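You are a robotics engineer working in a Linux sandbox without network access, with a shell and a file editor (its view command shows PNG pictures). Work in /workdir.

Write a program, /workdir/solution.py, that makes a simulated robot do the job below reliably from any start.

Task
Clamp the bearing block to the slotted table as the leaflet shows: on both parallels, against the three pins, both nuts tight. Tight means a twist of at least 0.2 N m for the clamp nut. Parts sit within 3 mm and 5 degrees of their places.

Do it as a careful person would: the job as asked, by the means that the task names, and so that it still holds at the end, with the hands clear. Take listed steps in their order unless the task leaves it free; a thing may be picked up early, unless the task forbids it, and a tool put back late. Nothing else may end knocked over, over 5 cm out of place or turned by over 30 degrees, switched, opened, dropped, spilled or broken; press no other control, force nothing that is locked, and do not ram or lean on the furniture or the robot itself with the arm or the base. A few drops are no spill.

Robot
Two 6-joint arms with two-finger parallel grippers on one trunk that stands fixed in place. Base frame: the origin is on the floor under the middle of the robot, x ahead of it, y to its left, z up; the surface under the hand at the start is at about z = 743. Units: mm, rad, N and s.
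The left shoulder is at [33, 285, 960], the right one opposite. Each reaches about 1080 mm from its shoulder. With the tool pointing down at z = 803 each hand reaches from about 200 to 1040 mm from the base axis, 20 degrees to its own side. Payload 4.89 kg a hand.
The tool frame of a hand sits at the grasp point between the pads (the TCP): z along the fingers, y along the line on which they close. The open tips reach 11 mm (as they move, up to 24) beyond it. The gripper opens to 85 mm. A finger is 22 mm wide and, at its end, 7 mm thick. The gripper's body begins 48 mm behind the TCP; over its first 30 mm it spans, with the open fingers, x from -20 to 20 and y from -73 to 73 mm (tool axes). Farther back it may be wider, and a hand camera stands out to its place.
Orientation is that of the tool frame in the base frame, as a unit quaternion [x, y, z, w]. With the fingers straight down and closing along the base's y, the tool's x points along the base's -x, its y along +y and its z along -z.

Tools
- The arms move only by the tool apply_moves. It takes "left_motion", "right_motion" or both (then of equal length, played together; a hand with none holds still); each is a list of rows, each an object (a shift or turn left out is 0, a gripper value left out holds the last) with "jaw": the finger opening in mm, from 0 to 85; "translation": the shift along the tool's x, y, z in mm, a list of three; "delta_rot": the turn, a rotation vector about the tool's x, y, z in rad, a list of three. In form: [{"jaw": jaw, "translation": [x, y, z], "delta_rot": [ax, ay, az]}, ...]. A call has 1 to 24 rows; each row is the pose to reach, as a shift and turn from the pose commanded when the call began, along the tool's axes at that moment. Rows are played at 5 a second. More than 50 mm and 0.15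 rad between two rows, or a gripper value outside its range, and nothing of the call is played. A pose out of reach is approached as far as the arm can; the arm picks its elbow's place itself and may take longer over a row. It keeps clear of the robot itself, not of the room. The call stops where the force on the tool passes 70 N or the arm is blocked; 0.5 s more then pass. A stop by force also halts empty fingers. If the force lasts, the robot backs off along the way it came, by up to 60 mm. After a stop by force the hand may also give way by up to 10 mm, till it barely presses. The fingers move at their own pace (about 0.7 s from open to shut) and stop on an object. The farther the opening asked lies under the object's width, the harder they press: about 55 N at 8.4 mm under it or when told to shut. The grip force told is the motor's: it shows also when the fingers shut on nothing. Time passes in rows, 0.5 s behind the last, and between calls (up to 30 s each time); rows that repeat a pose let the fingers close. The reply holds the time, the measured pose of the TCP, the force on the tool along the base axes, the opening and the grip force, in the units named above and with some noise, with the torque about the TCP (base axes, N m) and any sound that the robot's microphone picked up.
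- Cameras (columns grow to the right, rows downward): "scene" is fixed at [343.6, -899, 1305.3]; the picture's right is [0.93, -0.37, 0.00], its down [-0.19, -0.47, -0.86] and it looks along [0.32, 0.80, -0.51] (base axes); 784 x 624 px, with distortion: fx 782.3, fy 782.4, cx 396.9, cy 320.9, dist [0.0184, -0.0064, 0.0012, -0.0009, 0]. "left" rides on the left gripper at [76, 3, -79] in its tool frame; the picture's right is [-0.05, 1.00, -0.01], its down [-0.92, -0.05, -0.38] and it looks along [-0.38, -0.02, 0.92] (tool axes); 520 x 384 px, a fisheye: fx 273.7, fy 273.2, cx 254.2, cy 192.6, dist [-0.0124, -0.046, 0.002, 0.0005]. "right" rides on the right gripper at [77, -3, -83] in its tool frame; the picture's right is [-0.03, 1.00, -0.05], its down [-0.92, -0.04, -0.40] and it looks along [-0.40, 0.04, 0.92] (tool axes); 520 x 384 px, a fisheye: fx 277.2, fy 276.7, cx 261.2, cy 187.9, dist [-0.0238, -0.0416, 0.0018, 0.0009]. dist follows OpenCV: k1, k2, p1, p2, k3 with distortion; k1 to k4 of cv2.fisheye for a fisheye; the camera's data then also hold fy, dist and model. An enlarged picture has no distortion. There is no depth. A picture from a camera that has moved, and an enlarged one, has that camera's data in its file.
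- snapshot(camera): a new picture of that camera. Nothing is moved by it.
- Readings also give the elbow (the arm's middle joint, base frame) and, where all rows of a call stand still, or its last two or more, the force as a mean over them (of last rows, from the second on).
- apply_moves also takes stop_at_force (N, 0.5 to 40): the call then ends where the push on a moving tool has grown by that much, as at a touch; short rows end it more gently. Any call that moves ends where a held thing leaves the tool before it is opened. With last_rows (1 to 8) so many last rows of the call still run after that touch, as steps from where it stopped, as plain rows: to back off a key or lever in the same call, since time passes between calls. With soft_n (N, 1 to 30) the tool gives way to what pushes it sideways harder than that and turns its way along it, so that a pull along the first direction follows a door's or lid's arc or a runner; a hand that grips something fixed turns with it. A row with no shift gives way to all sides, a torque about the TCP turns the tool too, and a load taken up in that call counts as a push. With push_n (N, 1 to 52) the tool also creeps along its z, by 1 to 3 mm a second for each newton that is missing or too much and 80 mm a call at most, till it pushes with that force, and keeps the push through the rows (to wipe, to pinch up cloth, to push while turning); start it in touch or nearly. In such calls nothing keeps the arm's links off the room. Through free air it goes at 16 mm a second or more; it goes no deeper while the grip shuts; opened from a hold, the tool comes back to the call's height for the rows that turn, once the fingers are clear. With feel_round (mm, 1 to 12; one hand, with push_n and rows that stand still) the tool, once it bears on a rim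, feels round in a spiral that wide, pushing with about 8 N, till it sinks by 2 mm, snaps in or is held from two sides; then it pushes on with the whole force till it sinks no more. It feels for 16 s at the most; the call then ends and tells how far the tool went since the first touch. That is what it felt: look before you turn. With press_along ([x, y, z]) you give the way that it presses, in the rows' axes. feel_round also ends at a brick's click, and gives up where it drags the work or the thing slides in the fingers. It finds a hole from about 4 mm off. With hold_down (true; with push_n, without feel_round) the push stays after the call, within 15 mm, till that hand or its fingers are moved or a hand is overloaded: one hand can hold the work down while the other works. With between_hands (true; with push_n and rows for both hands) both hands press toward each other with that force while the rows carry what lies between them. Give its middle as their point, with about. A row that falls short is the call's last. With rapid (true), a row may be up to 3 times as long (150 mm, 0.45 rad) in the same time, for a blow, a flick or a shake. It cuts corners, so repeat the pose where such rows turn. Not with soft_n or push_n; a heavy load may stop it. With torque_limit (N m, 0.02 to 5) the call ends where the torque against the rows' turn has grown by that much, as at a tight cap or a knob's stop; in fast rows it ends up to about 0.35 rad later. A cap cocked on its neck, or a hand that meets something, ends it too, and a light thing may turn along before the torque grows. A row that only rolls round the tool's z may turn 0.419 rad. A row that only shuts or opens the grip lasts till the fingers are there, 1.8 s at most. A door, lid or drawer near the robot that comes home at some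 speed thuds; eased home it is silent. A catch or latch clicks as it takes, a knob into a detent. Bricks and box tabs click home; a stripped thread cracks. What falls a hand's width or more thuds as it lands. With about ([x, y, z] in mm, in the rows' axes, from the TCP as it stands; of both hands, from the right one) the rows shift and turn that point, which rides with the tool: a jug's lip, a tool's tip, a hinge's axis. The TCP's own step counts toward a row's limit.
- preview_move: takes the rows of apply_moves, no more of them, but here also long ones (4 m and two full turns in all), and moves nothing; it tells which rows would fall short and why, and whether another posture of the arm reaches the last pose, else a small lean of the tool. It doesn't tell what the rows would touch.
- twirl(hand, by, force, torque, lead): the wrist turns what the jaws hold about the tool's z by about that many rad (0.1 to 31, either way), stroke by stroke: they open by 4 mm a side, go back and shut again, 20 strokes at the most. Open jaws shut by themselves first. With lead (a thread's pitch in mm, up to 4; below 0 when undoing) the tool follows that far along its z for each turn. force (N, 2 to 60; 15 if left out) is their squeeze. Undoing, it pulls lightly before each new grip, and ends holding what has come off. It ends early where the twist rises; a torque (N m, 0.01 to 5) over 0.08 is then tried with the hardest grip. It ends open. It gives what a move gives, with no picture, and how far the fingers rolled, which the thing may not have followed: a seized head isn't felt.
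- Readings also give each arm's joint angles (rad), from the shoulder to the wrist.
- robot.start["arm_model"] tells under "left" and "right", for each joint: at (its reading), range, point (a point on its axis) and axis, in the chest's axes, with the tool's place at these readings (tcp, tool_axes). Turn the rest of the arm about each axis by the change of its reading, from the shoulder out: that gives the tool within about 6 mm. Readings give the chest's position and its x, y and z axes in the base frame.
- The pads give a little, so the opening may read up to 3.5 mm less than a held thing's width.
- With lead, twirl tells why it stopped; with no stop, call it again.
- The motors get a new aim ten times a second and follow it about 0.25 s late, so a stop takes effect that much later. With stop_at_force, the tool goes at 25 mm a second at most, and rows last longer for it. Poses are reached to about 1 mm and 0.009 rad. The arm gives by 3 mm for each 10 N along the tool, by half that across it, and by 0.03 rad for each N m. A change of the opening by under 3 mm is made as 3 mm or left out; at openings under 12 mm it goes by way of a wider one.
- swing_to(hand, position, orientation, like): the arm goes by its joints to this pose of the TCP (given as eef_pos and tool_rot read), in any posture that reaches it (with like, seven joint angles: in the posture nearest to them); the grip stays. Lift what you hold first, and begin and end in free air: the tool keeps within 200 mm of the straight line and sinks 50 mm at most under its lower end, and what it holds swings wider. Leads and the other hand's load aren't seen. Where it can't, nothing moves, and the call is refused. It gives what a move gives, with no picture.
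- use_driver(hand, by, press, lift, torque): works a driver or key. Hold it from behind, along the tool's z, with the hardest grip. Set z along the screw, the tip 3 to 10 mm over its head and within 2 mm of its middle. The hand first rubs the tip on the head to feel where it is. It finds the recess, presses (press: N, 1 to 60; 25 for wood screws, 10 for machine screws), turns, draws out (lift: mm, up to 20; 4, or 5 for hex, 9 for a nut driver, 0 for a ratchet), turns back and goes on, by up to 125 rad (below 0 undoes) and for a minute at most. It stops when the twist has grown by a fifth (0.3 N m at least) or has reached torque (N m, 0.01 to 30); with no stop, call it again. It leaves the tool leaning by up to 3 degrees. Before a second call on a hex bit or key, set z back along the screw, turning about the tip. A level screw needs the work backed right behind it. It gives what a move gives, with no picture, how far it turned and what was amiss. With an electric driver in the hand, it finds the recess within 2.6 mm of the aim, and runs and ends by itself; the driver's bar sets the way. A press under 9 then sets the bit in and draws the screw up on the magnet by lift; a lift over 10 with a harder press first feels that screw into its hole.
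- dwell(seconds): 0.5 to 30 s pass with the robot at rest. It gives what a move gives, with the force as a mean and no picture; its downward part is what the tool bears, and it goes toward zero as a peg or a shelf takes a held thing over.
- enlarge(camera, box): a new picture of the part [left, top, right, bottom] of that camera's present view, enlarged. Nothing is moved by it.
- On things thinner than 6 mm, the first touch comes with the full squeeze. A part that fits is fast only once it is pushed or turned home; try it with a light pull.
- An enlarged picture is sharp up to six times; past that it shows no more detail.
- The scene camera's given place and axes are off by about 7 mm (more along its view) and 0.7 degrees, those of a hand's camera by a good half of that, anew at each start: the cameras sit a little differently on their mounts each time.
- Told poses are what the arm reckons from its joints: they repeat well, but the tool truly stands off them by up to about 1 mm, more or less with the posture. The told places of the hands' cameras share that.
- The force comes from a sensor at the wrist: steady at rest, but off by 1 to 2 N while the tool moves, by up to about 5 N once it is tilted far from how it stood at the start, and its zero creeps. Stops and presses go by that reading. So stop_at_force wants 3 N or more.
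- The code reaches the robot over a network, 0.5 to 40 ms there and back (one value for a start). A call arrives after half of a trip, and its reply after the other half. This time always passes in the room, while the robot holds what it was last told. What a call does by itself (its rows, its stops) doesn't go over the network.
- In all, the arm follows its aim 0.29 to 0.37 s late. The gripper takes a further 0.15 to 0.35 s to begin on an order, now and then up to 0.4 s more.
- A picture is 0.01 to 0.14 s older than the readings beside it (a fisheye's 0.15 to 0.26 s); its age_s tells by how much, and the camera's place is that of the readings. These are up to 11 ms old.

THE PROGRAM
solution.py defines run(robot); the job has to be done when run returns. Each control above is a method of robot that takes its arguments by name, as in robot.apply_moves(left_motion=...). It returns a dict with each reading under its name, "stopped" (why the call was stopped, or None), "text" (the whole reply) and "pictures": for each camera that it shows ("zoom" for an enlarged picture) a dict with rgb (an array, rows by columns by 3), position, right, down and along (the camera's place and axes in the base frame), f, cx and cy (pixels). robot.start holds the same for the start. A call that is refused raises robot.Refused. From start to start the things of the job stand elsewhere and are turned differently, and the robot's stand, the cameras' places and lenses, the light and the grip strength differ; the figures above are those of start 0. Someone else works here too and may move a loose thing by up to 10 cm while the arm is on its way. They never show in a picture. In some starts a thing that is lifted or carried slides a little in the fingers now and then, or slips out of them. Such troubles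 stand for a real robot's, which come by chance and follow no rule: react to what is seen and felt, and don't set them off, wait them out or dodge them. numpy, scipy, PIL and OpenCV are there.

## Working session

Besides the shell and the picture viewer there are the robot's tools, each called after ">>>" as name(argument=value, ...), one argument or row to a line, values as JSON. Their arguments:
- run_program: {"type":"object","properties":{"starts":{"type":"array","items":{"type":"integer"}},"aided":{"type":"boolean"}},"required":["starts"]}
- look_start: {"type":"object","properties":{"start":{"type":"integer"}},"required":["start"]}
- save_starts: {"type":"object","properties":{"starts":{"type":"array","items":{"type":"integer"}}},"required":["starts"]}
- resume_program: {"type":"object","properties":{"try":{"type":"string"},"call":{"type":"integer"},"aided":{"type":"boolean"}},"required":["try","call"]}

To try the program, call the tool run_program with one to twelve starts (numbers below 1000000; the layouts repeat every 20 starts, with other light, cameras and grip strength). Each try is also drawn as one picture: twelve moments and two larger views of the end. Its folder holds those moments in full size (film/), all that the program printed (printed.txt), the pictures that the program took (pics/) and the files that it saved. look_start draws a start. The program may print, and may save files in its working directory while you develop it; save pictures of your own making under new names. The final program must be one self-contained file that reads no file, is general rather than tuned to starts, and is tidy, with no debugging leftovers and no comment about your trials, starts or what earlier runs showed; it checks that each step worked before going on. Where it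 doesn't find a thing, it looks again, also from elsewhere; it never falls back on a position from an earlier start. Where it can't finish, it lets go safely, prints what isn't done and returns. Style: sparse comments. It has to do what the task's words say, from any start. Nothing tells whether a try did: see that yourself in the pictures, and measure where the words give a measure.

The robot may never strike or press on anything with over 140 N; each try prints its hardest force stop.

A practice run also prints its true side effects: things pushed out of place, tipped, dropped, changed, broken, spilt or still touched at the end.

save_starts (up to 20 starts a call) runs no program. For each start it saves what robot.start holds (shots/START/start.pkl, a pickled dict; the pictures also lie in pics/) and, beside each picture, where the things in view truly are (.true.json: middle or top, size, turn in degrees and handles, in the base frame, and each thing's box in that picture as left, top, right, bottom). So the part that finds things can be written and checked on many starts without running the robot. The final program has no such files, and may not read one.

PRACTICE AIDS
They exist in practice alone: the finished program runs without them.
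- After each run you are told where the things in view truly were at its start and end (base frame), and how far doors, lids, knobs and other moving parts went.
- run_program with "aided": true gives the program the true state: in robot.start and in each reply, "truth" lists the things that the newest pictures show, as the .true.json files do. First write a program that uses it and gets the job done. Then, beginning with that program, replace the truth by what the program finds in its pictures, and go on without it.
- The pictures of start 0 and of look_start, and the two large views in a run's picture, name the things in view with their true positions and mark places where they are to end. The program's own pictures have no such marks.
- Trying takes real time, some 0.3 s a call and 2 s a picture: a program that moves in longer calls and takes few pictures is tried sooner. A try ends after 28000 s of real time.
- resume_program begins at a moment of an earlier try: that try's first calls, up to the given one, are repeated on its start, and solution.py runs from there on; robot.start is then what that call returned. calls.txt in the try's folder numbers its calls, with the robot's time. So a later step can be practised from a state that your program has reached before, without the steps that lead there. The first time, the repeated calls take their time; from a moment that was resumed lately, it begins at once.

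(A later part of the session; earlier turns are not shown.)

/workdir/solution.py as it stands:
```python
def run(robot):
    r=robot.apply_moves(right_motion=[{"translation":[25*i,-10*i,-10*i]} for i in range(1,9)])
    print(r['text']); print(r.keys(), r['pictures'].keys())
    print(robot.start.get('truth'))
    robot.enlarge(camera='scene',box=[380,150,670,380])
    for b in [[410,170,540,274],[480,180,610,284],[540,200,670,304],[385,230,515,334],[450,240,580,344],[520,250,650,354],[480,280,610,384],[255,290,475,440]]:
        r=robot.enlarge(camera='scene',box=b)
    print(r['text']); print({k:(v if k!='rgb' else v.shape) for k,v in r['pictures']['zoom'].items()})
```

```bash
cd /workdir; mkdir -p src dev
cat > dev/base0.py <<'E'
import numpy as np, cv2, pickle, time
from scipy.spatial.transform import Rotation as Rot
def rot(v): return Rot.from_rotvec(v).as_matrix()
def rz(a): return rot([0,0,a])
DOWN=np.diag([-1.,1,-1])
class H:
    def __init__(s,robot,name):
        s.r,s.n=robot,name; s.last=robot.start; s.log=[]
        p=robot.start['pictures'][name]
        s.cR=s.R.T@np.array([p['right'],p['down'],p['along']]).T; s.cp=s.R.T@(p['position']-s.p); s.pic=p
    p=property(lambda s:np.array(s.last[s.n+'_eef_pos']))
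    R=property(lambda s:Rot.from_quat(s.last[s.n+'_tool_rot']).as_matrix())
    F=property(lambda s:np.array(s.last[s.n+'_force']))
    def rows(s,rows,**k):
        s.last=s.r.apply_moves(**{s.n+'_motion':rows},**k); return s.last
    def go(s,p,R=None,jaw=None,step=40,rest=2,**k):
        R=s.R if R is None else R
        while True:
            d=s.R.T@(np.array(p)-s.p); w=Rot.from_matrix(s.R.T@R).as_rotvec()
            n=int(max(np.linalg.norm(d)/step,np.linalg.norm(w)/.14))+1
            fr=[min(i/n,1) for i in range(1,min(n+rest,24)+1)]
            s.rows([dict(translation=list(d*f),delta_rot=list(w*f),**({} if jaw is None else {'jaw':jaw})) for f in fr],**k)
            if s.last['stopped']: print('stopped',s.last['stopped']); return s.last
            if n<=24: return s.last
    def aim(s,t,R,d,up=.25):
        a=R@s.cR@np.array([0,-np.sin(up),np.cos(up)])
        s.go(np.array(t)-a*d-R@s.cp,R)
    def px(s,t):
        c=s.cR.T@(s.R.T@(np.array(t)-s.p)-s.cp); p=s.pic
        th=np.arctan2(np.hypot(*c[:2]),c[2]); k=p['dist']; td=th*(1+k[0]*th**2+k[1]*th**4+k[2]*th**6+k[3]*th**8)
        return np.array([p['cx'],p['cy']])+c[:2]/np.hypot(*c[:2])*td*p['f']
    def snap(s,tag):
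        r=s.r.snapshot(camera=s.n); s.log.append((tag,r)); return r
    def zoom(s,tag,t,z):
        u,v=s.px(t); w,h=260/z,192/z
        u=np.clip(u,w,520-w); v=np.clip(v,h,384-h)
        r=s.r.enlarge(camera=s.n,box=[int(u-w),int(v-h),int(u+w),int(v+h)]); s.log.append((tag,r)); return r
E
cat > dev/e1.py <<'E'
def run(robot):
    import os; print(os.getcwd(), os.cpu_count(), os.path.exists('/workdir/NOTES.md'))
    t0=time.time()
    h=H(robot,'right'); l=H(robot,'left')
    l.go([400,450,1100])
    c=np.array([712,-65,770.])
    for yaw,d in [(0,300),(0,200),(.8,250),(1.57,260),(2.5,220),(1.2,330),(-.8,220),(-1.57,260),(-2.5,250),(-1.2,180)]:
        h.aim(c,rz(yaw)@DOWN,d); h.snap('table'); h.zoom('tablez',c,2.5)
    for t in [(0,-.45,0),(.45,0,0),(-.45,0,0),(0,.3,0)]:
        h.aim(c,rot(t)@DOWN,260); h.snap('table'); h.zoom('tablez',c,2.5)
    print(time.time()-t0)
    e=np.array([712,-200,765.])
    h.aim(e,rz(1.57)@rot((0,-.6,0))@DOWN,260,-.1); h.snap('end'); h.zoom('endz',e,3); h.zoom('endz',e,6)
    lf=np.array([972,-258,790.])
    h.aim(lf,rot((0,-.6,0))@DOWN,260,0); h.snap('leaf'); h.zoom('leafz',lf,3)
    for dy in (-30,0,30): h.zoom('leafz',lf+[0,dy,0],6)
    h.zoom('leafz',lf+[0,205,0],2.5)
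    h.go([650,-200,950],DOWN)
    for d in [(0,0,0),(0,0,0),(.5,0,0),(.5,0,0),(1,0,0),(1,.3,0),(1,.3,-.3),(1,.3,-20),(1,.3,-20),(20,20,-20),(20,20,-20),(0,0,-50),(0,0,-50)]:
        t=np.array([650,-200,950.])+d; h.go(t,DOWN); print(d,(h.p-t).round(1),Rot.from_matrix(h.R@DOWN.T).as_rotvec().round(4),h.F)
    for j in (85,60,40,25,12,0):
        h.go([560,-380,880],DOWN,jaw=j,rest=6); h.snap('jaw'); print(j,h.last['right_opening'])
    pickle.dump(h.log,open('log.pkl','wb'))
    print(time.time()-t0)
E
cat dev/base0.py dev/e1.py > solution.py
```

```text
(no output)
```

>>> run_program(
  starts=[0],
  aided=true,
)

```text
start 0: the program ran to its end; ended at 81 s after 80 calls; force stops 0; side effects: none; picture: runs/003_start0/film.png
truly, at the start (base frame, mm): bearing block middle [831.0, -288.0, 754.0], turned -15.0 degrees; stop pin middle [710.0, 297.0, 765.0], turned 15.0 degrees; stop pin middle [768.0, 244.0, 765.0], turned -179.0 degrees; stop pin middle [640.0, 154.0, 765.0], turned 120.0 degrees; tee bolt middle [766.0, 141.0, 779.0], turned -96.0 degrees; ground parallel middle [651.0, 233.0, 751.0], turned 47.0 degrees; stepped packer middle [879.0, -81.0, 766.0], turned -59.0 degrees; slotted strap middle [538.0, 14.0, 750.0], turned 122.0 degrees; tee bolt middle [730.0, -281.0, 779.0], turned -54.0 degrees; ground parallel middle [574.0, -96.0, 751.0], turned 122.0 degrees; stepped packer middle [542.0, -228.0, 766.0], turned 114.0 degrees; slotted strap middle [753.0, -389.0, 750.0], turned 30.0 degrees; clamp nut middle [713.0, 367.0, 751.0], turned -63.0 degrees; clamp nut middle [757.0, -515.0, 751.0], turned -17.0 degrees; leaflet middle [1041.0, -155.0, 876.0], turned -91.0 degrees; die spring middle [729.0, -596.0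, 768.0], turned -99.0 degrees
truly, at the end (base frame, mm): bearing block middle [831.0, -288.0, 754.0], turned -15.0 degrees; stop pin middle [710.0, 297.0, 765.0], turned 15.0 degrees; stop pin middle [768.0, 244.0, 765.0], turned -179.0 degrees; stop pin middle [640.0, 154.0, 765.0], turned 120.0 degrees; tee bolt middle [766.0, 141.0, 779.0], turned -96.0 degrees; ground parallel middle [651.0, 233.0, 751.0], turned 47.0 degrees; stepped packer middle [879.0, -81.0, 766.0], turned -59.0 degrees; slotted strap middle [538.0, 14.0, 750.0], turned 122.0 degrees; tee bolt middle [730.0, -281.0, 779.0], turned -54.0 degrees; ground parallel middle [574.0, -96.0, 751.0], turned 122.0 degrees; stepped packer middle [542.0, -228.0, 766.0], turned 114.0 degrees; slotted strap middle [753.0, -389.0, 750.0], turned 30.0 degrees; clamp nut middle [713.0, 367.0, 751.0], turned -63.0 degrees; clamp nut middle [757.0, -515.0, 751.0], turned -17.0 degrees; stripper nut middle [638.0, -614.0, 750.0], turned 104.0 degrees; die spring middle [729.0, -596.0, 768.0], turned -99.0 degrees
/workdir/runs/003_start0 2 True
36.97546696662903
(0, 0, 0) [0.  0.3 1. ] [ 0.004 -0.002 -0.002] [ 0.1  0.6 -0.5]
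(0, 0, 0) [ 0.2  0.1 -0.1] [-0.002  0.     0.004] [ 0.9 -0.2  0.2]
(0.5, 0, 0) [-0.3  0.2 -0.1] [-0.002  0.     0.004] [ 0.6 -0.1  0.1]
(0.5, 0, 0) [-0.3  0.1 -0.1] [-0.002  0.    -0.006] [ 0.9 -0.1  0.2]
(1, 0, 0) [ 0.3 -0.2  0. ] [ 0.004 -0.002  0.002] [-0.1  0.   0.3]
(1, 0.3, 0) [ 0.3 -0.5  0. ] [ 0.004 -0.002  0.002] [0.1 0.  0. ]
(1, 0.3, -0.3) [ 0.   0.4 -0.3] [-0.006  0.002  0.002] [-0.1  0.1  0.3]
(1, 0.3, -20) [-0.3  0.2  0.3] [ 0.     0.002 -0.006] [-0.3 -0.2  0.3]
(1, 0.3, -20) [-0.2  0.2  0.2] [0.    0.002 0.004] [-0.3 -0.1  0.5]
(20, 20, -20) [ 0.2 -0.4 -0.8] [ 0.     0.002 -0.004] [-0.6 -0.7  0.2]
(20, 20, -20) [ 0.  -0.4  0.5] [0.002 0.002 0.004] [ 0.   0.1 -0.6]
(0, 0, -50) [ 0.2  0.2 -0.2] [-0.002 -0.006 -0.004] [0.2 0.4 0.2]
(0, 0, -50) [ 0.3  0.1 -0.3] [0.002 0.002 0.004] [ 0.4  0.1 -0.3]
85 85.2
60 60.4
40 40.5
25 25.2
12 12.4
0 0.0
67.85991859436035
```

```bash
cd /workdir; cat > dev/u.py <<'E'
import numpy as np,cv2,pickle
def sheet(ims,name,cols=3,size=None,rgb=True,labels=None):
    size=size or ims[0].shape[1::-1]
    ims=[cv2.resize(np.dstack([i]*3) if i.ndim==2 else i,size,interpolation=cv2.INTER_AREA if i.shape[1]>size[0] else cv2.INTER_CUBIC).astype(np.uint8) for i in ims]
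    if labels:
        for i,l in zip(ims,labels): cv2.putText(i,str(l),(3,14),0,.5,(255,255,0),1)
    while len(ims)%cols: ims.append(ims[0]*0)
    o=np.vstack([np.hstack(ims[i:i+cols]) for i in range(0,len(ims),cols)])
    cv2.imwrite('/workdir/v/'+name+'.png',o[:,:,::-1] if rgb else o)
E
python3 - <<'E'
from dev.u import *
L=pickle.load(open('runs/003_start0/log.pkl','rb'))
P=[(t,list(r['pictures'].values())[0]) for t,r in L]
print([(i,t) for i,(t,p) in enumerate(P)][26:])
print(L[0][1].keys(),L[1][1].keys(),L[1][1]['text'])
for i in (0,1): print({k:(v if k!='rgb' else v.shape) for k,v in P[i][1].items()})
sheet([P[i][1]['rgb'] for i in (0,2,3,6,8,16,20,29,30,37,40,42)],'a')
sheet([P[i][1]['rgb'] for i in (32,33,35,36)],'b',2,(780,576))
E
```

```text
[(26, 'table'), (27, 'tablez'), (28, 'end'), (29, 'endz'), (30, 'endz'), (31, 'leaf'), (32, 'leafz'), (33, 'leafz'), (34, 'leafz'), (35, 'leafz'), (36, 'leafz'), (37, 'jaw'), (38, 'jaw'), (39, 'jaw'), (40, 'jaw'), (41, 'jaw'), (42, 'jaw')]
dict_keys(['stopped', 'text', 'taken', 'truth', 'pictures']) dict_keys(['stopped', 'text', '2.09 times; it has an f, cx and cy of its own', 'truth', 'pictures']) 2.09 times; it has an f, cx and cy of its own
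{'position': array([ 663.5,  -79. , 1066.2]), 'right': array([0.0273, 0.9982, 0.0529]), 'down': array([ 0.9166, -0.0462,  0.3974]), 'along': array([ 0.3991,  0.0376, -0.9161]), 'f': 277.2, 'cx': 261.2, 'cy': 187.9, 'fy': 276.7, 'dist': array([-0.0238, -0.0416,  0.0018,  0.0009]), 'model': 'fisheye', 'age_s': 0.174, 'rgb': (384, 520, 3)}
{'position': array([ 663.5,  -79.1, 1066.2]), 'right': array([0.0273, 0.9982, 0.053 ]), 'down': array([ 0.9165, -0.0462,  0.3974]), 'along': array([ 0.3992,  0.0377, -0.9161]), 'f': 578.9, 'cx': 260.3, 'cy': 434.6, 'age_s': 0.181, 'rgb': (520, 520, 3)}
```

View /workdir/v/a.png

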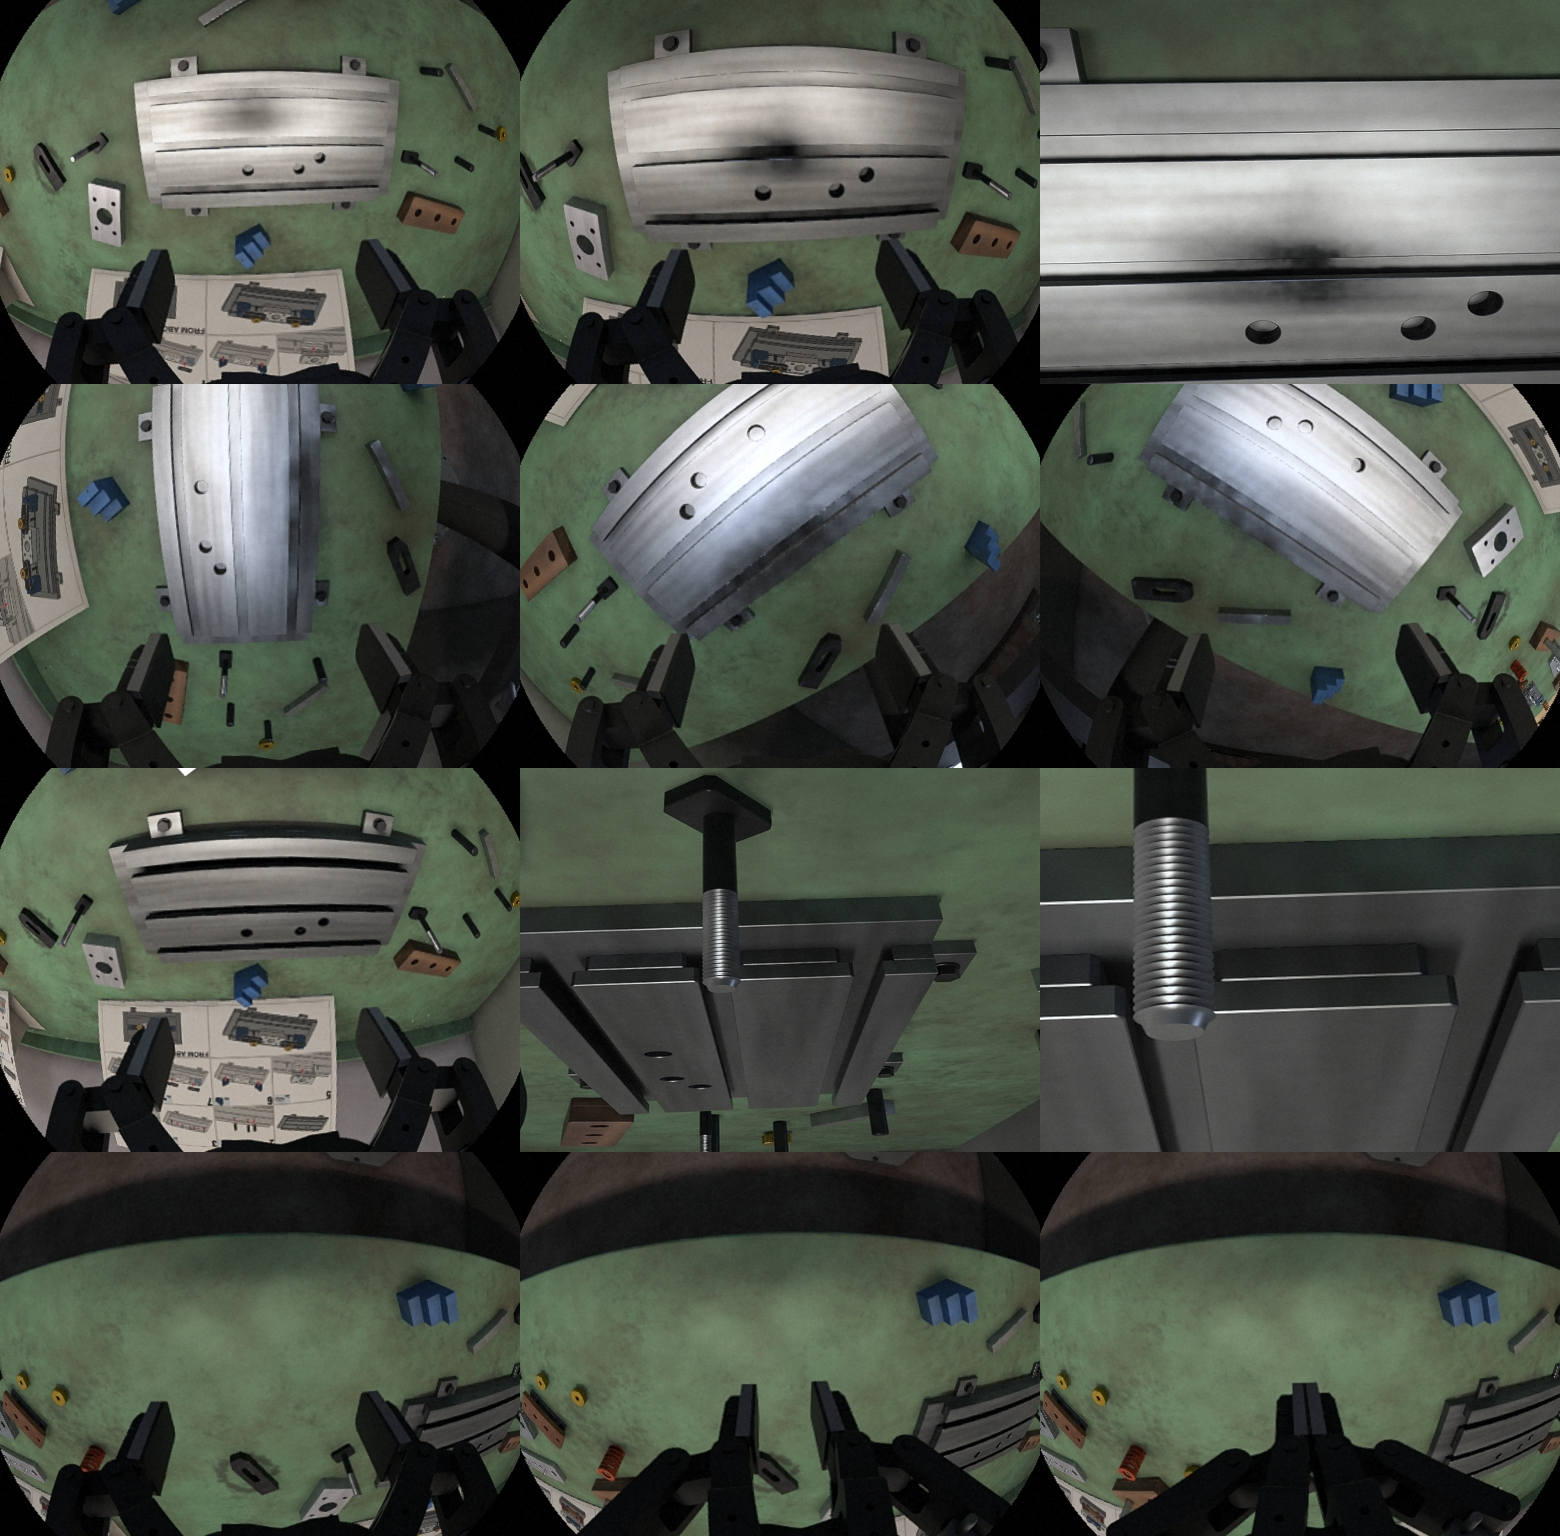

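View /workdir/v/b.png

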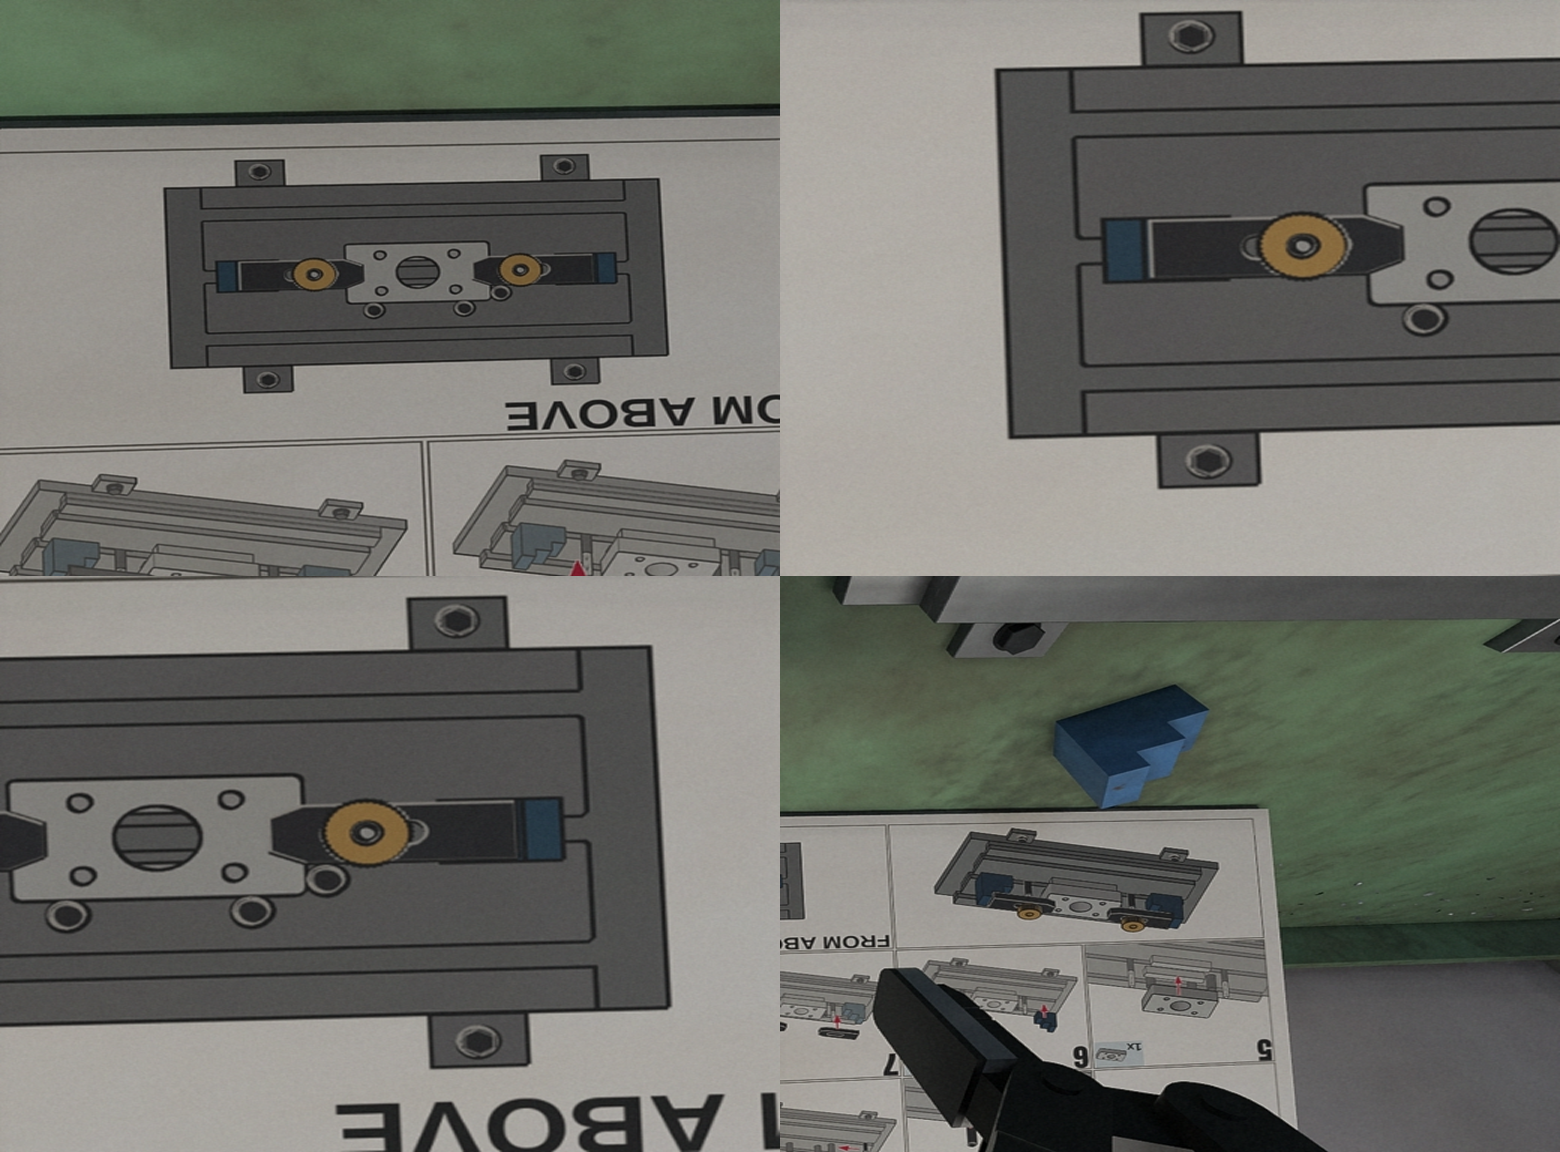

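```bash
cd /workdir; cat > src/a_core.py <<'E'
"""Clamps the bearing block to the slotted table, step by step as the leaflet shows."""
import itertools

import cv2
import numpy as np
from scipy import ndimage
from scipy.spatial.transform import Rotation

X, Y, Z = np.eye(3)


# ---------------------------------------------------------------- poses

def pose(at=(0, 0, 0), turn=(0, 0, 0)):
    T = np.eye(4)
    T[:3, :3] = Rotation.from_rotvec(np.array(turn, float)).as_matrix()
    T[:3, 3] = at
    return T


def flat(x, y, z, yaw=0.0):
    return pose((x, y, z), (0, 0, yaw))


def inv(T):
    return np.linalg.inv(T)


def apply(T, points):
    return np.asarray(points) @ T[:3, :3].T + T[:3, 3]


def shifted(T, by):
    T = T.copy()
    T[:3, 3] += by
    return T


def turned(T, turn, about=None):
    about = T[:3, 3] if about is None else np.asarray(about)
    return pose(about, turn) @ shifted(T, -about)


def rotvec(T):
    return Rotation.from_matrix(T[:3, :3]).as_rotvec()


def norm(v):
    return np.linalg.norm(v, axis=-1)


def unit(v):
    return v / np.maximum(norm(v), 1e-9)[..., None]


def heading(v):
    return np.arctan2(v[1], v[0])


def wrap(angle, period=2 * np.pi):
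    return (angle + period / 2) % period - period / 2


def swing(a, b):
    """The shortest turn that takes direction a to direction b."""
    axis = np.cross(a, b)
    return unit(axis) * np.arctan2(norm(axis), a @ b)


DOWN = pose(turn=np.pi * Y)


# ---------------------------------------------------------------- shapes

def rect(x0, x1, y0, y1):
    (x0, x1), (y0, y1) = sorted((x0, x1)), sorted((y0, y1))
    return np.array([[x0, y0], [x1, y0], [x1, y1], [x0, y1]], float)


def disc(r, x=0.0, y=0.0, stretch=0.0, sides=24):
    a = (np.arange(sides) + 0.5) * 2 * np.pi / sides
    return np.c_[x + r * np.cos(a) + stretch * np.sign(np.cos(a)), y + r * np.sin(a)]


def outward(outline):
    along = unit(np.roll(outline, -1, 0) - outline)
    return np.c_[along[:, 1], -along[:, 0], np.zeros(len(along))]


class Shape:
    """Convex prisms (outline, bottom, top) with rims of holes (outline, height, facing)."""

    def __init__(self, prisms, rims=(), scale=1.0, spacing=2.0):
        self.planes, self.corners, self.rims = [], [], []
        lines = []
        for outline, low, high in prisms:
            outline, low, high = outline * scale, low * scale, high * scale
            sides = outward(outline)
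            foot, top = (np.c_[outline, np.full(len(outline), z)] for z in (low, high))
            self.planes.append((np.vstack([sides, Z, -Z]), np.r_[(sides * foot).sum(1), high, -low]))
            self.corners.append(np.vstack([foot, top]))
            for i in range(len(outline)):
                lines += [(foot[i - 1], foot[i], sides[i - 1], -Z, 0), (top[i - 1], top[i], sides[i - 1], Z, 0),
                          (foot[i], top[i], sides[i - 1], sides[i], 0)]
        for outline, z, facing in rims:
            ring = np.c_[outline, np.full(len(outline), z)] * scale
            self.rims.append(ring)
            lines += [(ring[i - 1], ring[i], facing * Z, facing * Z, 1) for i in range(len(ring))]
        every = np.vstack(self.corners)
        self.low, self.high = every.min(0), every.max(0)
        self.middle = (self.low + self.high) / 2
        self.radius = norm(every - self.middle).max()
        self.sample_edges(lines, spacing * scale)

    def sample_edges(self, lines, spacing):
        rows = []
        for a, b, one, other, rim in lines:
            n = max(1, round(norm(b - a) / spacing))
            rows += [np.r_[a + (b - a) * (i + 0.5) / n, unit(b - a), one, other, rim, norm(b - a) / n]
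                     for i in range(n)]
        rows = np.array(rows)
        at, one, other = rows[:, :3], rows[:, 6:9], rows[:, 9:12]
        a, b, c = (self.distance(at + 0.05 * d) < -0.01 for d in (one - other, other - one, one + other))
        rows = rows[~((a ^ b) & ~c | a & b & c)]
        self.points, self.tangents, self.one, self.other = (rows[:, i:i + 3] for i in (0, 3, 6, 9))
        self.on_rim, self.lengths = rows[:, 12] > 0, rows[:, 13]
        self.smooth = ((self.one * self.other).sum(1) > 0.8) & ~self.on_rim

    def distance(self, points):
        """A lower bound on the distance to the surface, negative inside."""
        return np.min([(points @ n.T - d).max(-1) for n, d in self.planes], axis=0)

    def hides(self, eye, points, grow=-0.05):
        hidden = np.zeros(len(points), bool)
        for normals, offsets in self.planes:
            start = normals @ eye - offsets - grow
            rate = (points - eye) @ normals.T + 1e-9
            cut = -start / rate
            hidden |= np.where(rate < 0, cut, 0).max(1) < np.minimum(np.where(rate > 0, cut, 1).min(1), 1)
        return hidden

    def visible_edges(self, eye):
        sight = eye - self.points
        one, other = (sight * self.one).sum(1) > 0, (sight * self.other).sum(1) > 0
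        index = np.flatnonzero(np.where(self.smooth, one ^ other, one | other))
        index = index[~self.hides(eye, self.points[index])]
        return index, (one ^ other)[index]
E
cat > src/c_view.py <<'E'


# ---------------------------------------------------------------- pictures

class View:
    """A picture and its camera. For a hand's camera, arm.fix corrects the told place."""

    def __init__(self, picture, arm=None):
        self.arm = arm
        self.rgb = np.asarray(picture["rgb"])
        self.size = np.array(self.rgb.shape[1::-1])
        self.told = np.eye(4)
        self.told[:3] = np.array([picture[key] for key in ("right", "down", "along", "position")]).T
        self.focal = np.array([picture["f"], picture.get("fy", picture["f"])])
        self.centre = np.array([picture["cx"], picture["cy"]]) - PIXEL_ORIGIN
        self.model, self.dist = picture.get("model"), picture.get("dist")
        self.tones = np.log(cv2.GaussianBlur(self.rgb.astype(np.float32), (0, 0), 0.8) + 25)
        self.opening = arm.opening if arm else None

    @property
    def camera(self):
        return self.told @ self.arm.fix if self.arm else self.told

    @property
    def eye(self):
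        return self.camera[:3, 3]

    def project(self, points):
        p = apply(inv(self.camera), points)
        r, k = np.maximum(np.hypot(p[..., 0], p[..., 1]), 1e-9), self.dist
        if self.model == "fisheye":
            a = np.minimum(np.arctan2(r, p[..., 2]), 1.4)
            aa = a * a
            xy = p[..., :2] * (a * (1 + aa * (k[0] + aa * (k[1] + aa * (k[2] + aa * k[3])))) / r)[..., None]
        else:
            xy = p[..., :2] / np.maximum(p[..., 2], 0.2 * r)[..., None]
            if self.model:
                rr = np.minimum((xy * xy).sum(-1, keepdims=True), 1)
                xy = xy * (1 + rr * (k[0] + rr * k[1]) + 2 * (xy @ [k[3], k[2]])[..., None]) + rr * [k[3], k[2]]
        return xy * self.focal + self.centre

    def covers(self, pixels, margin=3):
        inside = ((pixels > margin) & (pixels < self.size - 1 - margin)).all(-1)
        if self.model == "fisheye":
            inside &= norm(pixels - self.centre) < 0.98 * self.focal[0] - margin
        return inside


def sample(image, pixels):
    return cv2.remap(image, pixels.astype(np.float32), None, cv2.INTER_LINEAR, borderMode=cv2.BORDER_REPLICATE)


def find_edges(view, pixels, normals, span):
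    """For each pixel, the offset along its normal to the best edge near it, and that edge's contrast."""
    steps = np.arange(-np.ceil(span) - 2, np.ceil(span) + 3)
    across = pixels[:, None] + steps[:, None] * normals[:, None]
    side = (normals[:, ::-1] * [1, -1])[:, None]
    strips = [sample(view.tones, across + k * side) for k in (-1.5, 0, 1.5)]
    mean = sum(strips) / 3
    slope = contrast(mean[:, 2:] - mean[:, :-2])
    askew = contrast(strips[2] - strips[0])[:, 2:-2] / 1.5
    before, here, after = slope[:, :-2], slope[:, 1:-1], slope[:, 2:]
    peak = (here >= before) & (here > after) & (askew < 0.6 * here + 0.01)
    merit = peak * np.sqrt(here) * np.exp(-0.7 * (steps[2:-2] / span) ** 2)
    best = np.arange(len(pixels)), merit.argmax(1)
    bend = np.minimum(before[best] - 2 * here[best] + after[best], -1e-6)
    offsets = steps[2:-2][best[1]] + np.clip(0.5 * (before[best] - after[best]) / bend, -0.5, 0.5)
    return offsets, here[best] * peak[best]


def contrast(change):
    grey = change.mean(-1)
    return np.sqrt(grey ** 2 + 2 * ((change - grey[..., None]) ** 2).sum(-1))
E
cat > dev/m1.py <<'E'
from dev.u import *
PIXEL_ORIGIN=0.0
exec(open('src/a_core.py').read()+open('src/c_view.py').read())
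L=pickle.load(open('runs/003_start0/log.pkl','rb'))
P=[(t,list(r['pictures'].values())[0]) for t,r in L]
class A: fix=np.eye(4); opening=85
V=[View(p,A) for t,p in P]
E
python3 - <<'E'
exec(open('dev/m1.py').read())
v=V[32]; print(v.size)
c=np.array([[164,188],[659,179],[668,354],[171,368]])*v.size/[780,576]
n=(c-v.centre)/v.focal
k=5.5;W,Hh=int(340*k),int(200*k)
w=np.array([[152,-70],[-152,-70],[-152,70],[152,70]])
px=lambda w:np.float32(w*[k,-k]+[W/2,Hh/2])
Hm=cv2.getPerspectiveTransform(px(w),np.float32(n))
def warp(Hm):
  out=np.zeros((Hh,W,3),np.uint8)
  for i in (32,33,35,34):
    v=V[i];K=np.array([[v.focal[0],0,v.centre[0]],[0,v.focal[0],v.centre[1]],[0,0,1]])
    o=cv2.warpPerspective(v.rgb,K@Hm,(W,Hh),flags=cv2.WARP_INVERSE_MAP|cv2.INTER_CUBIC)
    m=cv2.erode((o.sum(2)>0).astype(np.uint8),np.ones((9,9)))>0
    out[m]=o[m]
  return out
for it in range(2):
  out=warp(Hm); g=cv2.GaussianBlur(out.mean(2).astype(np.float32),(0,0),1.5)
  q=px(w); ls=[]
  for i in range(4):
    a,b=q[i],q[(i+1)%4]; t=unit(b-a); nn=t[::-1]*[1,-1]; pts=[]
    for f in np.linspace(.04,.96,40):
        s=np.arange(-10,10,.25); pp=(a+(b-a)*f)+s[:,None]*nn
        pts.append(pp[sample(g,pp[None])[0].argmin()])
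    l=cv2.fitLine(np.float32(pts),cv2.DIST_HUBER,0,.01,.01).ravel(); ls.append(np.cross([l[2],l[3],1],[l[2]+l[0]*100,l[3]+l[1]*100,1]))
  cs=[np.cross(ls[i-1],ls[i]) for i in range(4)]; cs=np.float32([c[:2]/c[2] for c in cs])
  Hm=Hm@cv2.getPerspectiveTransform(q,cs)
out=warp(Hm); g=cv2.GaussianBlur(out.mean(2).astype(np.float32),(0,0),1.2)
from scipy.signal import find_peaks
for y in (0,4,9,18,40,63):
    xs=np.arange(-165,165,.1); pr=np.mean([sample(g,px(np.c_[xs,xs*0+y+d])[None])[0] for d in (-.6,0,.6)],0)
    print('y',y,xs[find_peaks(-pr,prominence=5)[0]].round(1))
for x in (0,-28,28,-80,95,119,128,10):
    ys=np.arange(-99,99,.1); pr=np.mean([sample(g,px(np.c_[ys*0+x+d,ys])[None])[0] for d in (-.6,0,.6)],0)
    print('x',x,ys[find_peaks(-pr,prominence=5)[0]].round(1))
out=(255*(out/200.)**.7).clip(0,255).astype(np.uint8)
for x in range(-160,161,10):
    u=int(x*k+W/2); cv2.line(out,(u,int(Hh/2+36*k)),(u,int(Hh/2+39*k)),(255,0,0),1); cv2.putText(out,str(x),(u-14,int(Hh/2+42*k)),0,.4,(255,255,0),1)
cv2.imwrite('v/a.png',out[:,:,::-1])
E
```

```text
[520 520]
y 0 [-152.  -122.5 -110.9  -92.9  -76.4  -67.7  -65.8  -60.2  -49.8  -35.3
  -12.9   12.8   33.8   47.4   50.4   58.6   60.5   66.2   76.5   80.7
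  106.9  110.3  122.2  152. ]
y 4 [-152.  -122.5 -110.9 -101.8  -74.9  -62.7  -50.9  -36.9  -12.    12.1
   48.6   51.4   63.8   75.5  106.9  110.4  122.2  152. ]
y 9 [-152.  -130.4 -122.5 -110.9  -80.2  -70.9  -54.9  -50.9   -7.9    8.6
   49.8   55.4   71.6  106.9  110.4  122.2  130.2  152. ]
y 18 [-152.  -130.4  -56.7  -48.4  -43.8  -22.3   23.2   44.2  130.   152. ]
y 40 [-152.  -130.4  130.2  152.1]
y 63 [-152.  -130.4  103.7  130.2  152.1]
x 0 [-70.  -53.5 -43.8 -23.3 -16.7 -12.3  -9.5  -4.9   4.9   9.4  12.2  23.3
  43.8  53.5  70. ]
x -28 [-70.  -53.5 -43.8 -23.3 -13.7  22.9  32.   35.   43.8  50.   53.5  69.9]
x 28 [-70.  -53.5 -43.8 -23.4  22.9  32.2  35.1  43.8  53.5  70. ]
x -80 [-90.3 -70.2 -53.5 -43.8 -33.   -9.6  -2.2   9.4  11.1  43.8  53.4  70.2
  90.2]
x 95 [-90.4 -79.3 -75.3 -70.2 -53.5 -43.8 -12.2  -9.6  11.8  43.8  53.5  70.2
  74.2  78.4  87.5  90.5]
x 119 [-70.  -53.5 -43.8 -12.   12.   43.8  53.6  70.   75.3]
x 128 [-97.6 -70.  -53.5 -43.8  -4.9   4.9  43.8  53.6  70. ]
x 10 [-70.  -53.5 -43.8 -29.2 -23.4  -7.9  -4.9   4.9   7.5  23.3  43.7  53.5
  70. ]
```

View /workdir/v/a.png

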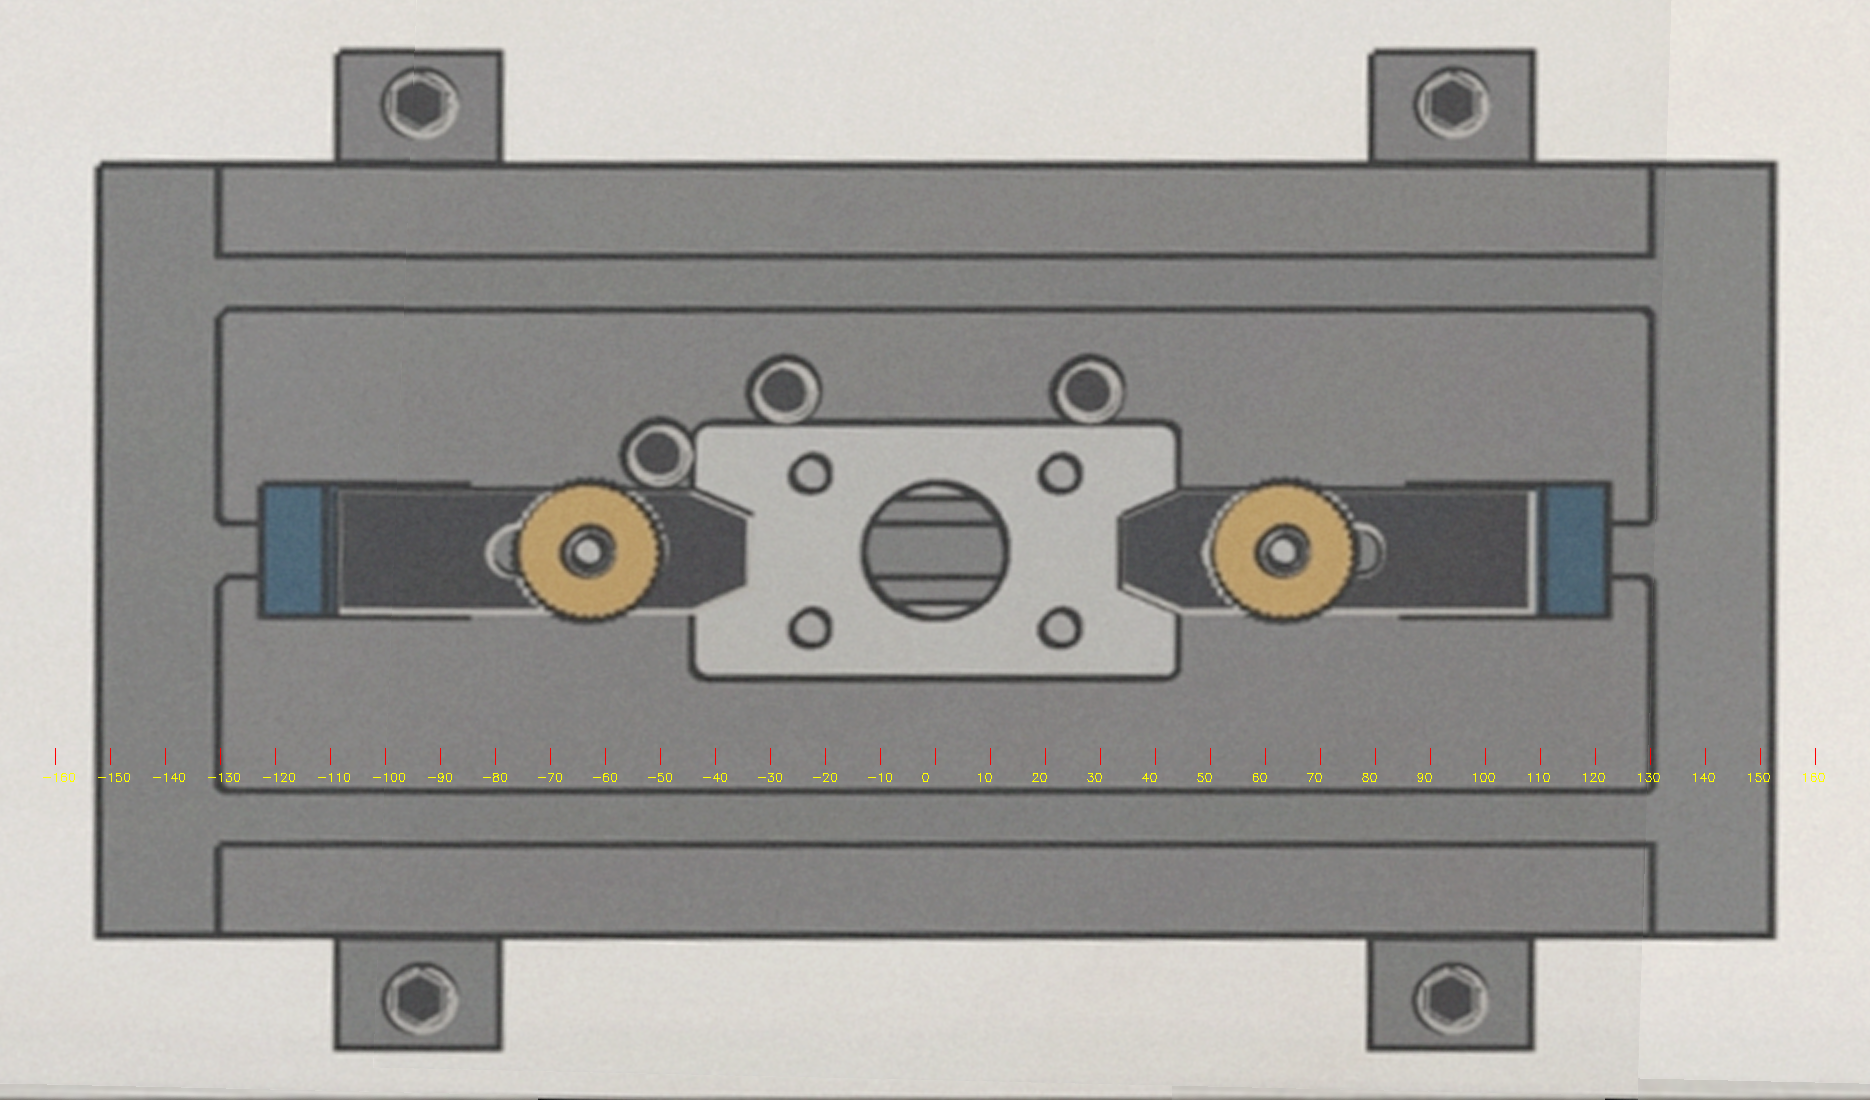

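```bash
cd /workdir
cat >> dev/m1.py <<'E'
from scipy.optimize import least_squares
def overlay(v,items,k=2):
    im=cv2.resize(v.rgb,None,fx=k,fy=k,interpolation=cv2.INTER_CUBIC)
    im=(255*(im/255.)**.7).astype(np.uint8)
    for S,T in items:
        i,o=S.visible_edges(apply(inv(T),v.eye))
        for p in (v.project(apply(T,S.points[i]))+.5)*k-.5: cv2.circle(im,tuple((p*16).astype(int)),10,(255,0,0),-1,cv2.LINE_AA,4)
    return im
def table(s,h0=12,h1=21,h2=28,hl=8):
    pr=[(rect(-154,154,-75,75),0,h0)]
    for g in (1,-1):
        pr+=[(rect(-132,132,g*5.2,g*46.8),h1,h2),(rect(-132,132,g*57.2,g*75),h1,h2),(rect(-132,132,g*10,g*42),h0,h1),(rect(-132,132,g*62,g*75),h0,h1)]
        pr+=[(rect(e*80.5,e*110.5,g*75,g*97),0,hl) for e in (1,-1)]
    return Shape(pr,[(disc(6.5,x,y),h2,1) for x,y in ((-51,19),(-28,31),(28,31))],s,4)
def matches(v,S,T,span,warp=lambda p:p):
    i,o=S.visible_edges(apply(inv(T),v.eye))
    p=apply(T,warp(S.points)[i]); u=v.project(p); t=unit(v.project(p+.1*S.tangents[i]@T[:3,:3].T)-u); n=t[:,::-1]*[1,-1]
    ok=v.covers(u); i,u,n,p=i[ok],u[ok],n[ok],p[ok]
    mm=norm(p-v.eye).mean()/v.focal[0]
    off,c=find_edges(v,u,n,max(1.5,span/mm)); ok=c>.06
    return i[ok],(u+n*off[:,None])[ok],n[ok],mm
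E
python3 - <<'E'
exec(open('dev/m1.py').read())
def ray(v,u):
    n=cv2.fisheye.undistortPoints(np.array([[u]],float),np.array([[v.focal[0],0,v.centre[0]],[0,v.focal[1],v.centre[1]],[0,0,1]]),v.dist)[0,0]
    return v.camera[:3,:3]@[*n,1]
c=[]
for u in [(134,82),(399,82),(391,201),(149,207)]:
    d=ray(V[0],u); c.append(V[0].eye+d*(755-V[0].eye[2])/d[2])
c=np.array(c); print(c.round(1))
S=table(1.0)
kx=np.array([0,28,51,80.5,110.5,132,154]);ky=np.array([0,5.2,10,19,31,42,46.8,57.2,62,75,97]);kz=np.array([0,8,12,21,28.])
x=np.r_[c.mean(0)[:2],743,heading(c[0]-c[1]),1.042,np.zeros(6),np.zeros(5+10+4),0,0]
def unpack(x):
    A.fix=pose(x[5:8],x[8:11]/200)
    for v,(t,p) in zip(V,P): v.centre=np.array([p['cx'],p['cy']])-x[-1]
    def warp(p):
        q=np.c_[np.sign(p[:,0])*np.interp(abs(p[:,0]),kx,kx+np.r_[0,x[11:16],0]),np.sign(p[:,1])*np.interp(abs(p[:,1]),ky,ky+np.r_[0,x[16:26]]),np.interp(p[:,2],kz,kz+np.r_[0,x[26:30]])]
        r=q[-72:].reshape(3,24,3); r0=p[-72:].reshape(3,24,3); q[-72:]=(r.mean(1,keepdims=True)+(r0-r0.mean(1,keepdims=True))*(1+x[30]/6.5)).reshape(-1,3)
        return q*x[4]
    return flat(*x[:4]),warp
W=V[:31]
for it,span in enumerate((8,6,4,3,3,2,2,1.5,1,1,.7,.7)):
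    T,warp=unpack(x)
    M=[matches(v,S,T,span,warp) for v in W]
    def res(x):
        T,warp=unpack(x); p=apply(T,warp(S.points))
        return np.concatenate([((v.project(p[i])-u)*n).sum(1)*mm for v,(i,u,n,mm) in zip(W,M)]+[x[11:]*.02])
    nf=11 if it<3 else len(x)
    r=least_squares(lambda y:res(np.r_[y,x[nf:]]),x[:nf],loss='cauchy',f_scale=span/4,max_nfev=8,x_scale='jac'); x[:nf]=r.x
print(np.median(abs(r.fun)),x[:11].round(3)); print((kx[1:6]+x[11:16]).round(2),(ky[1:]+x[16:26]).round(2),(kz[1:]+x[26:30]).round(2),x[30:])
T,warp=unpack(x); p=apply(T,warp(S.points))
for j in range(0,30,2):
    f=lambda d:np.concatenate([((v.project(p[i]+d)-u)*n).sum(1)*mm for v,(i,u,n,mm) in zip(W[j:j+2],M[j:j+2])])
    r=least_squares(f,np.zeros(3),loss='cauchy',f_scale=.3); print(j,r.x.round(2),np.median(abs(r.fun)).round(2),end=' | ')
pickle.dump(x,open('v/x.pkl','wb'))
h=kz[1:]+x[26:30]; S=table(x[4],h[1],h[2],h[3],h[0])
sheet([overlay(V[i],[(S,T)]) for i in (29,9)],'a',2,(900,900))
E
```

```text
[[ 657.3 -210.4  755. ]
 [ 663.7  109.4  755. ]
 [ 828.4  116.2  755. ]
 [ 819.1 -214.7  755. ]]
0.31429490650260083 [ 7.36504e+02 -5.31710e+01  7.43370e+02 -1.56700e+00  1.03400e+00
 -2.77500e+00  1.02400e+00  2.75000e-01  1.38900e+00  9.13000e-01
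 -2.49200e+00]
[ 27.91  50.85  80.32 109.88 131.62] [ 5.49  7.38 19.85 30.89 42.34 46.49 57.08 61.75 74.83 96.88] [ 8.03 12.89 20.26 28.24] [-0.21674646  0.8406661 ]
0 [-0.17 -0.01  0.3 ] 0.25 | 2 [ 0.26 -0.1  -0.28] 0.28 | 4 [-0.01  0.01  0.09] 0.2 | 6 [-0.07 -0.05  0.22] 0.2 | 8 [ 0.02 -0.09 -0.16] 0.22 | 10 [-0.12  0.04  0.49] 0.36 | 12 [ 0.01 -0.11 -0.29] 0.24 | 14 [-0.06  0.13 -0.24] 0.22 | 16 [ 0.04  0.01 -0.07] 0.2 | 18 [ 0.23 -0.54 -0.63] 0.21 | 20 [ 0.24 -0.32 -0.61] 0.44 | 22 [0.28 0.07 0.5 ] 0.3 | 24 [-0.45 -0.19 -0.62] 0.31 | 26 [0.03 0.03 0.37] 0.29 | 28 [ 0.25 -1.09  0.68] 0.41 | 
```

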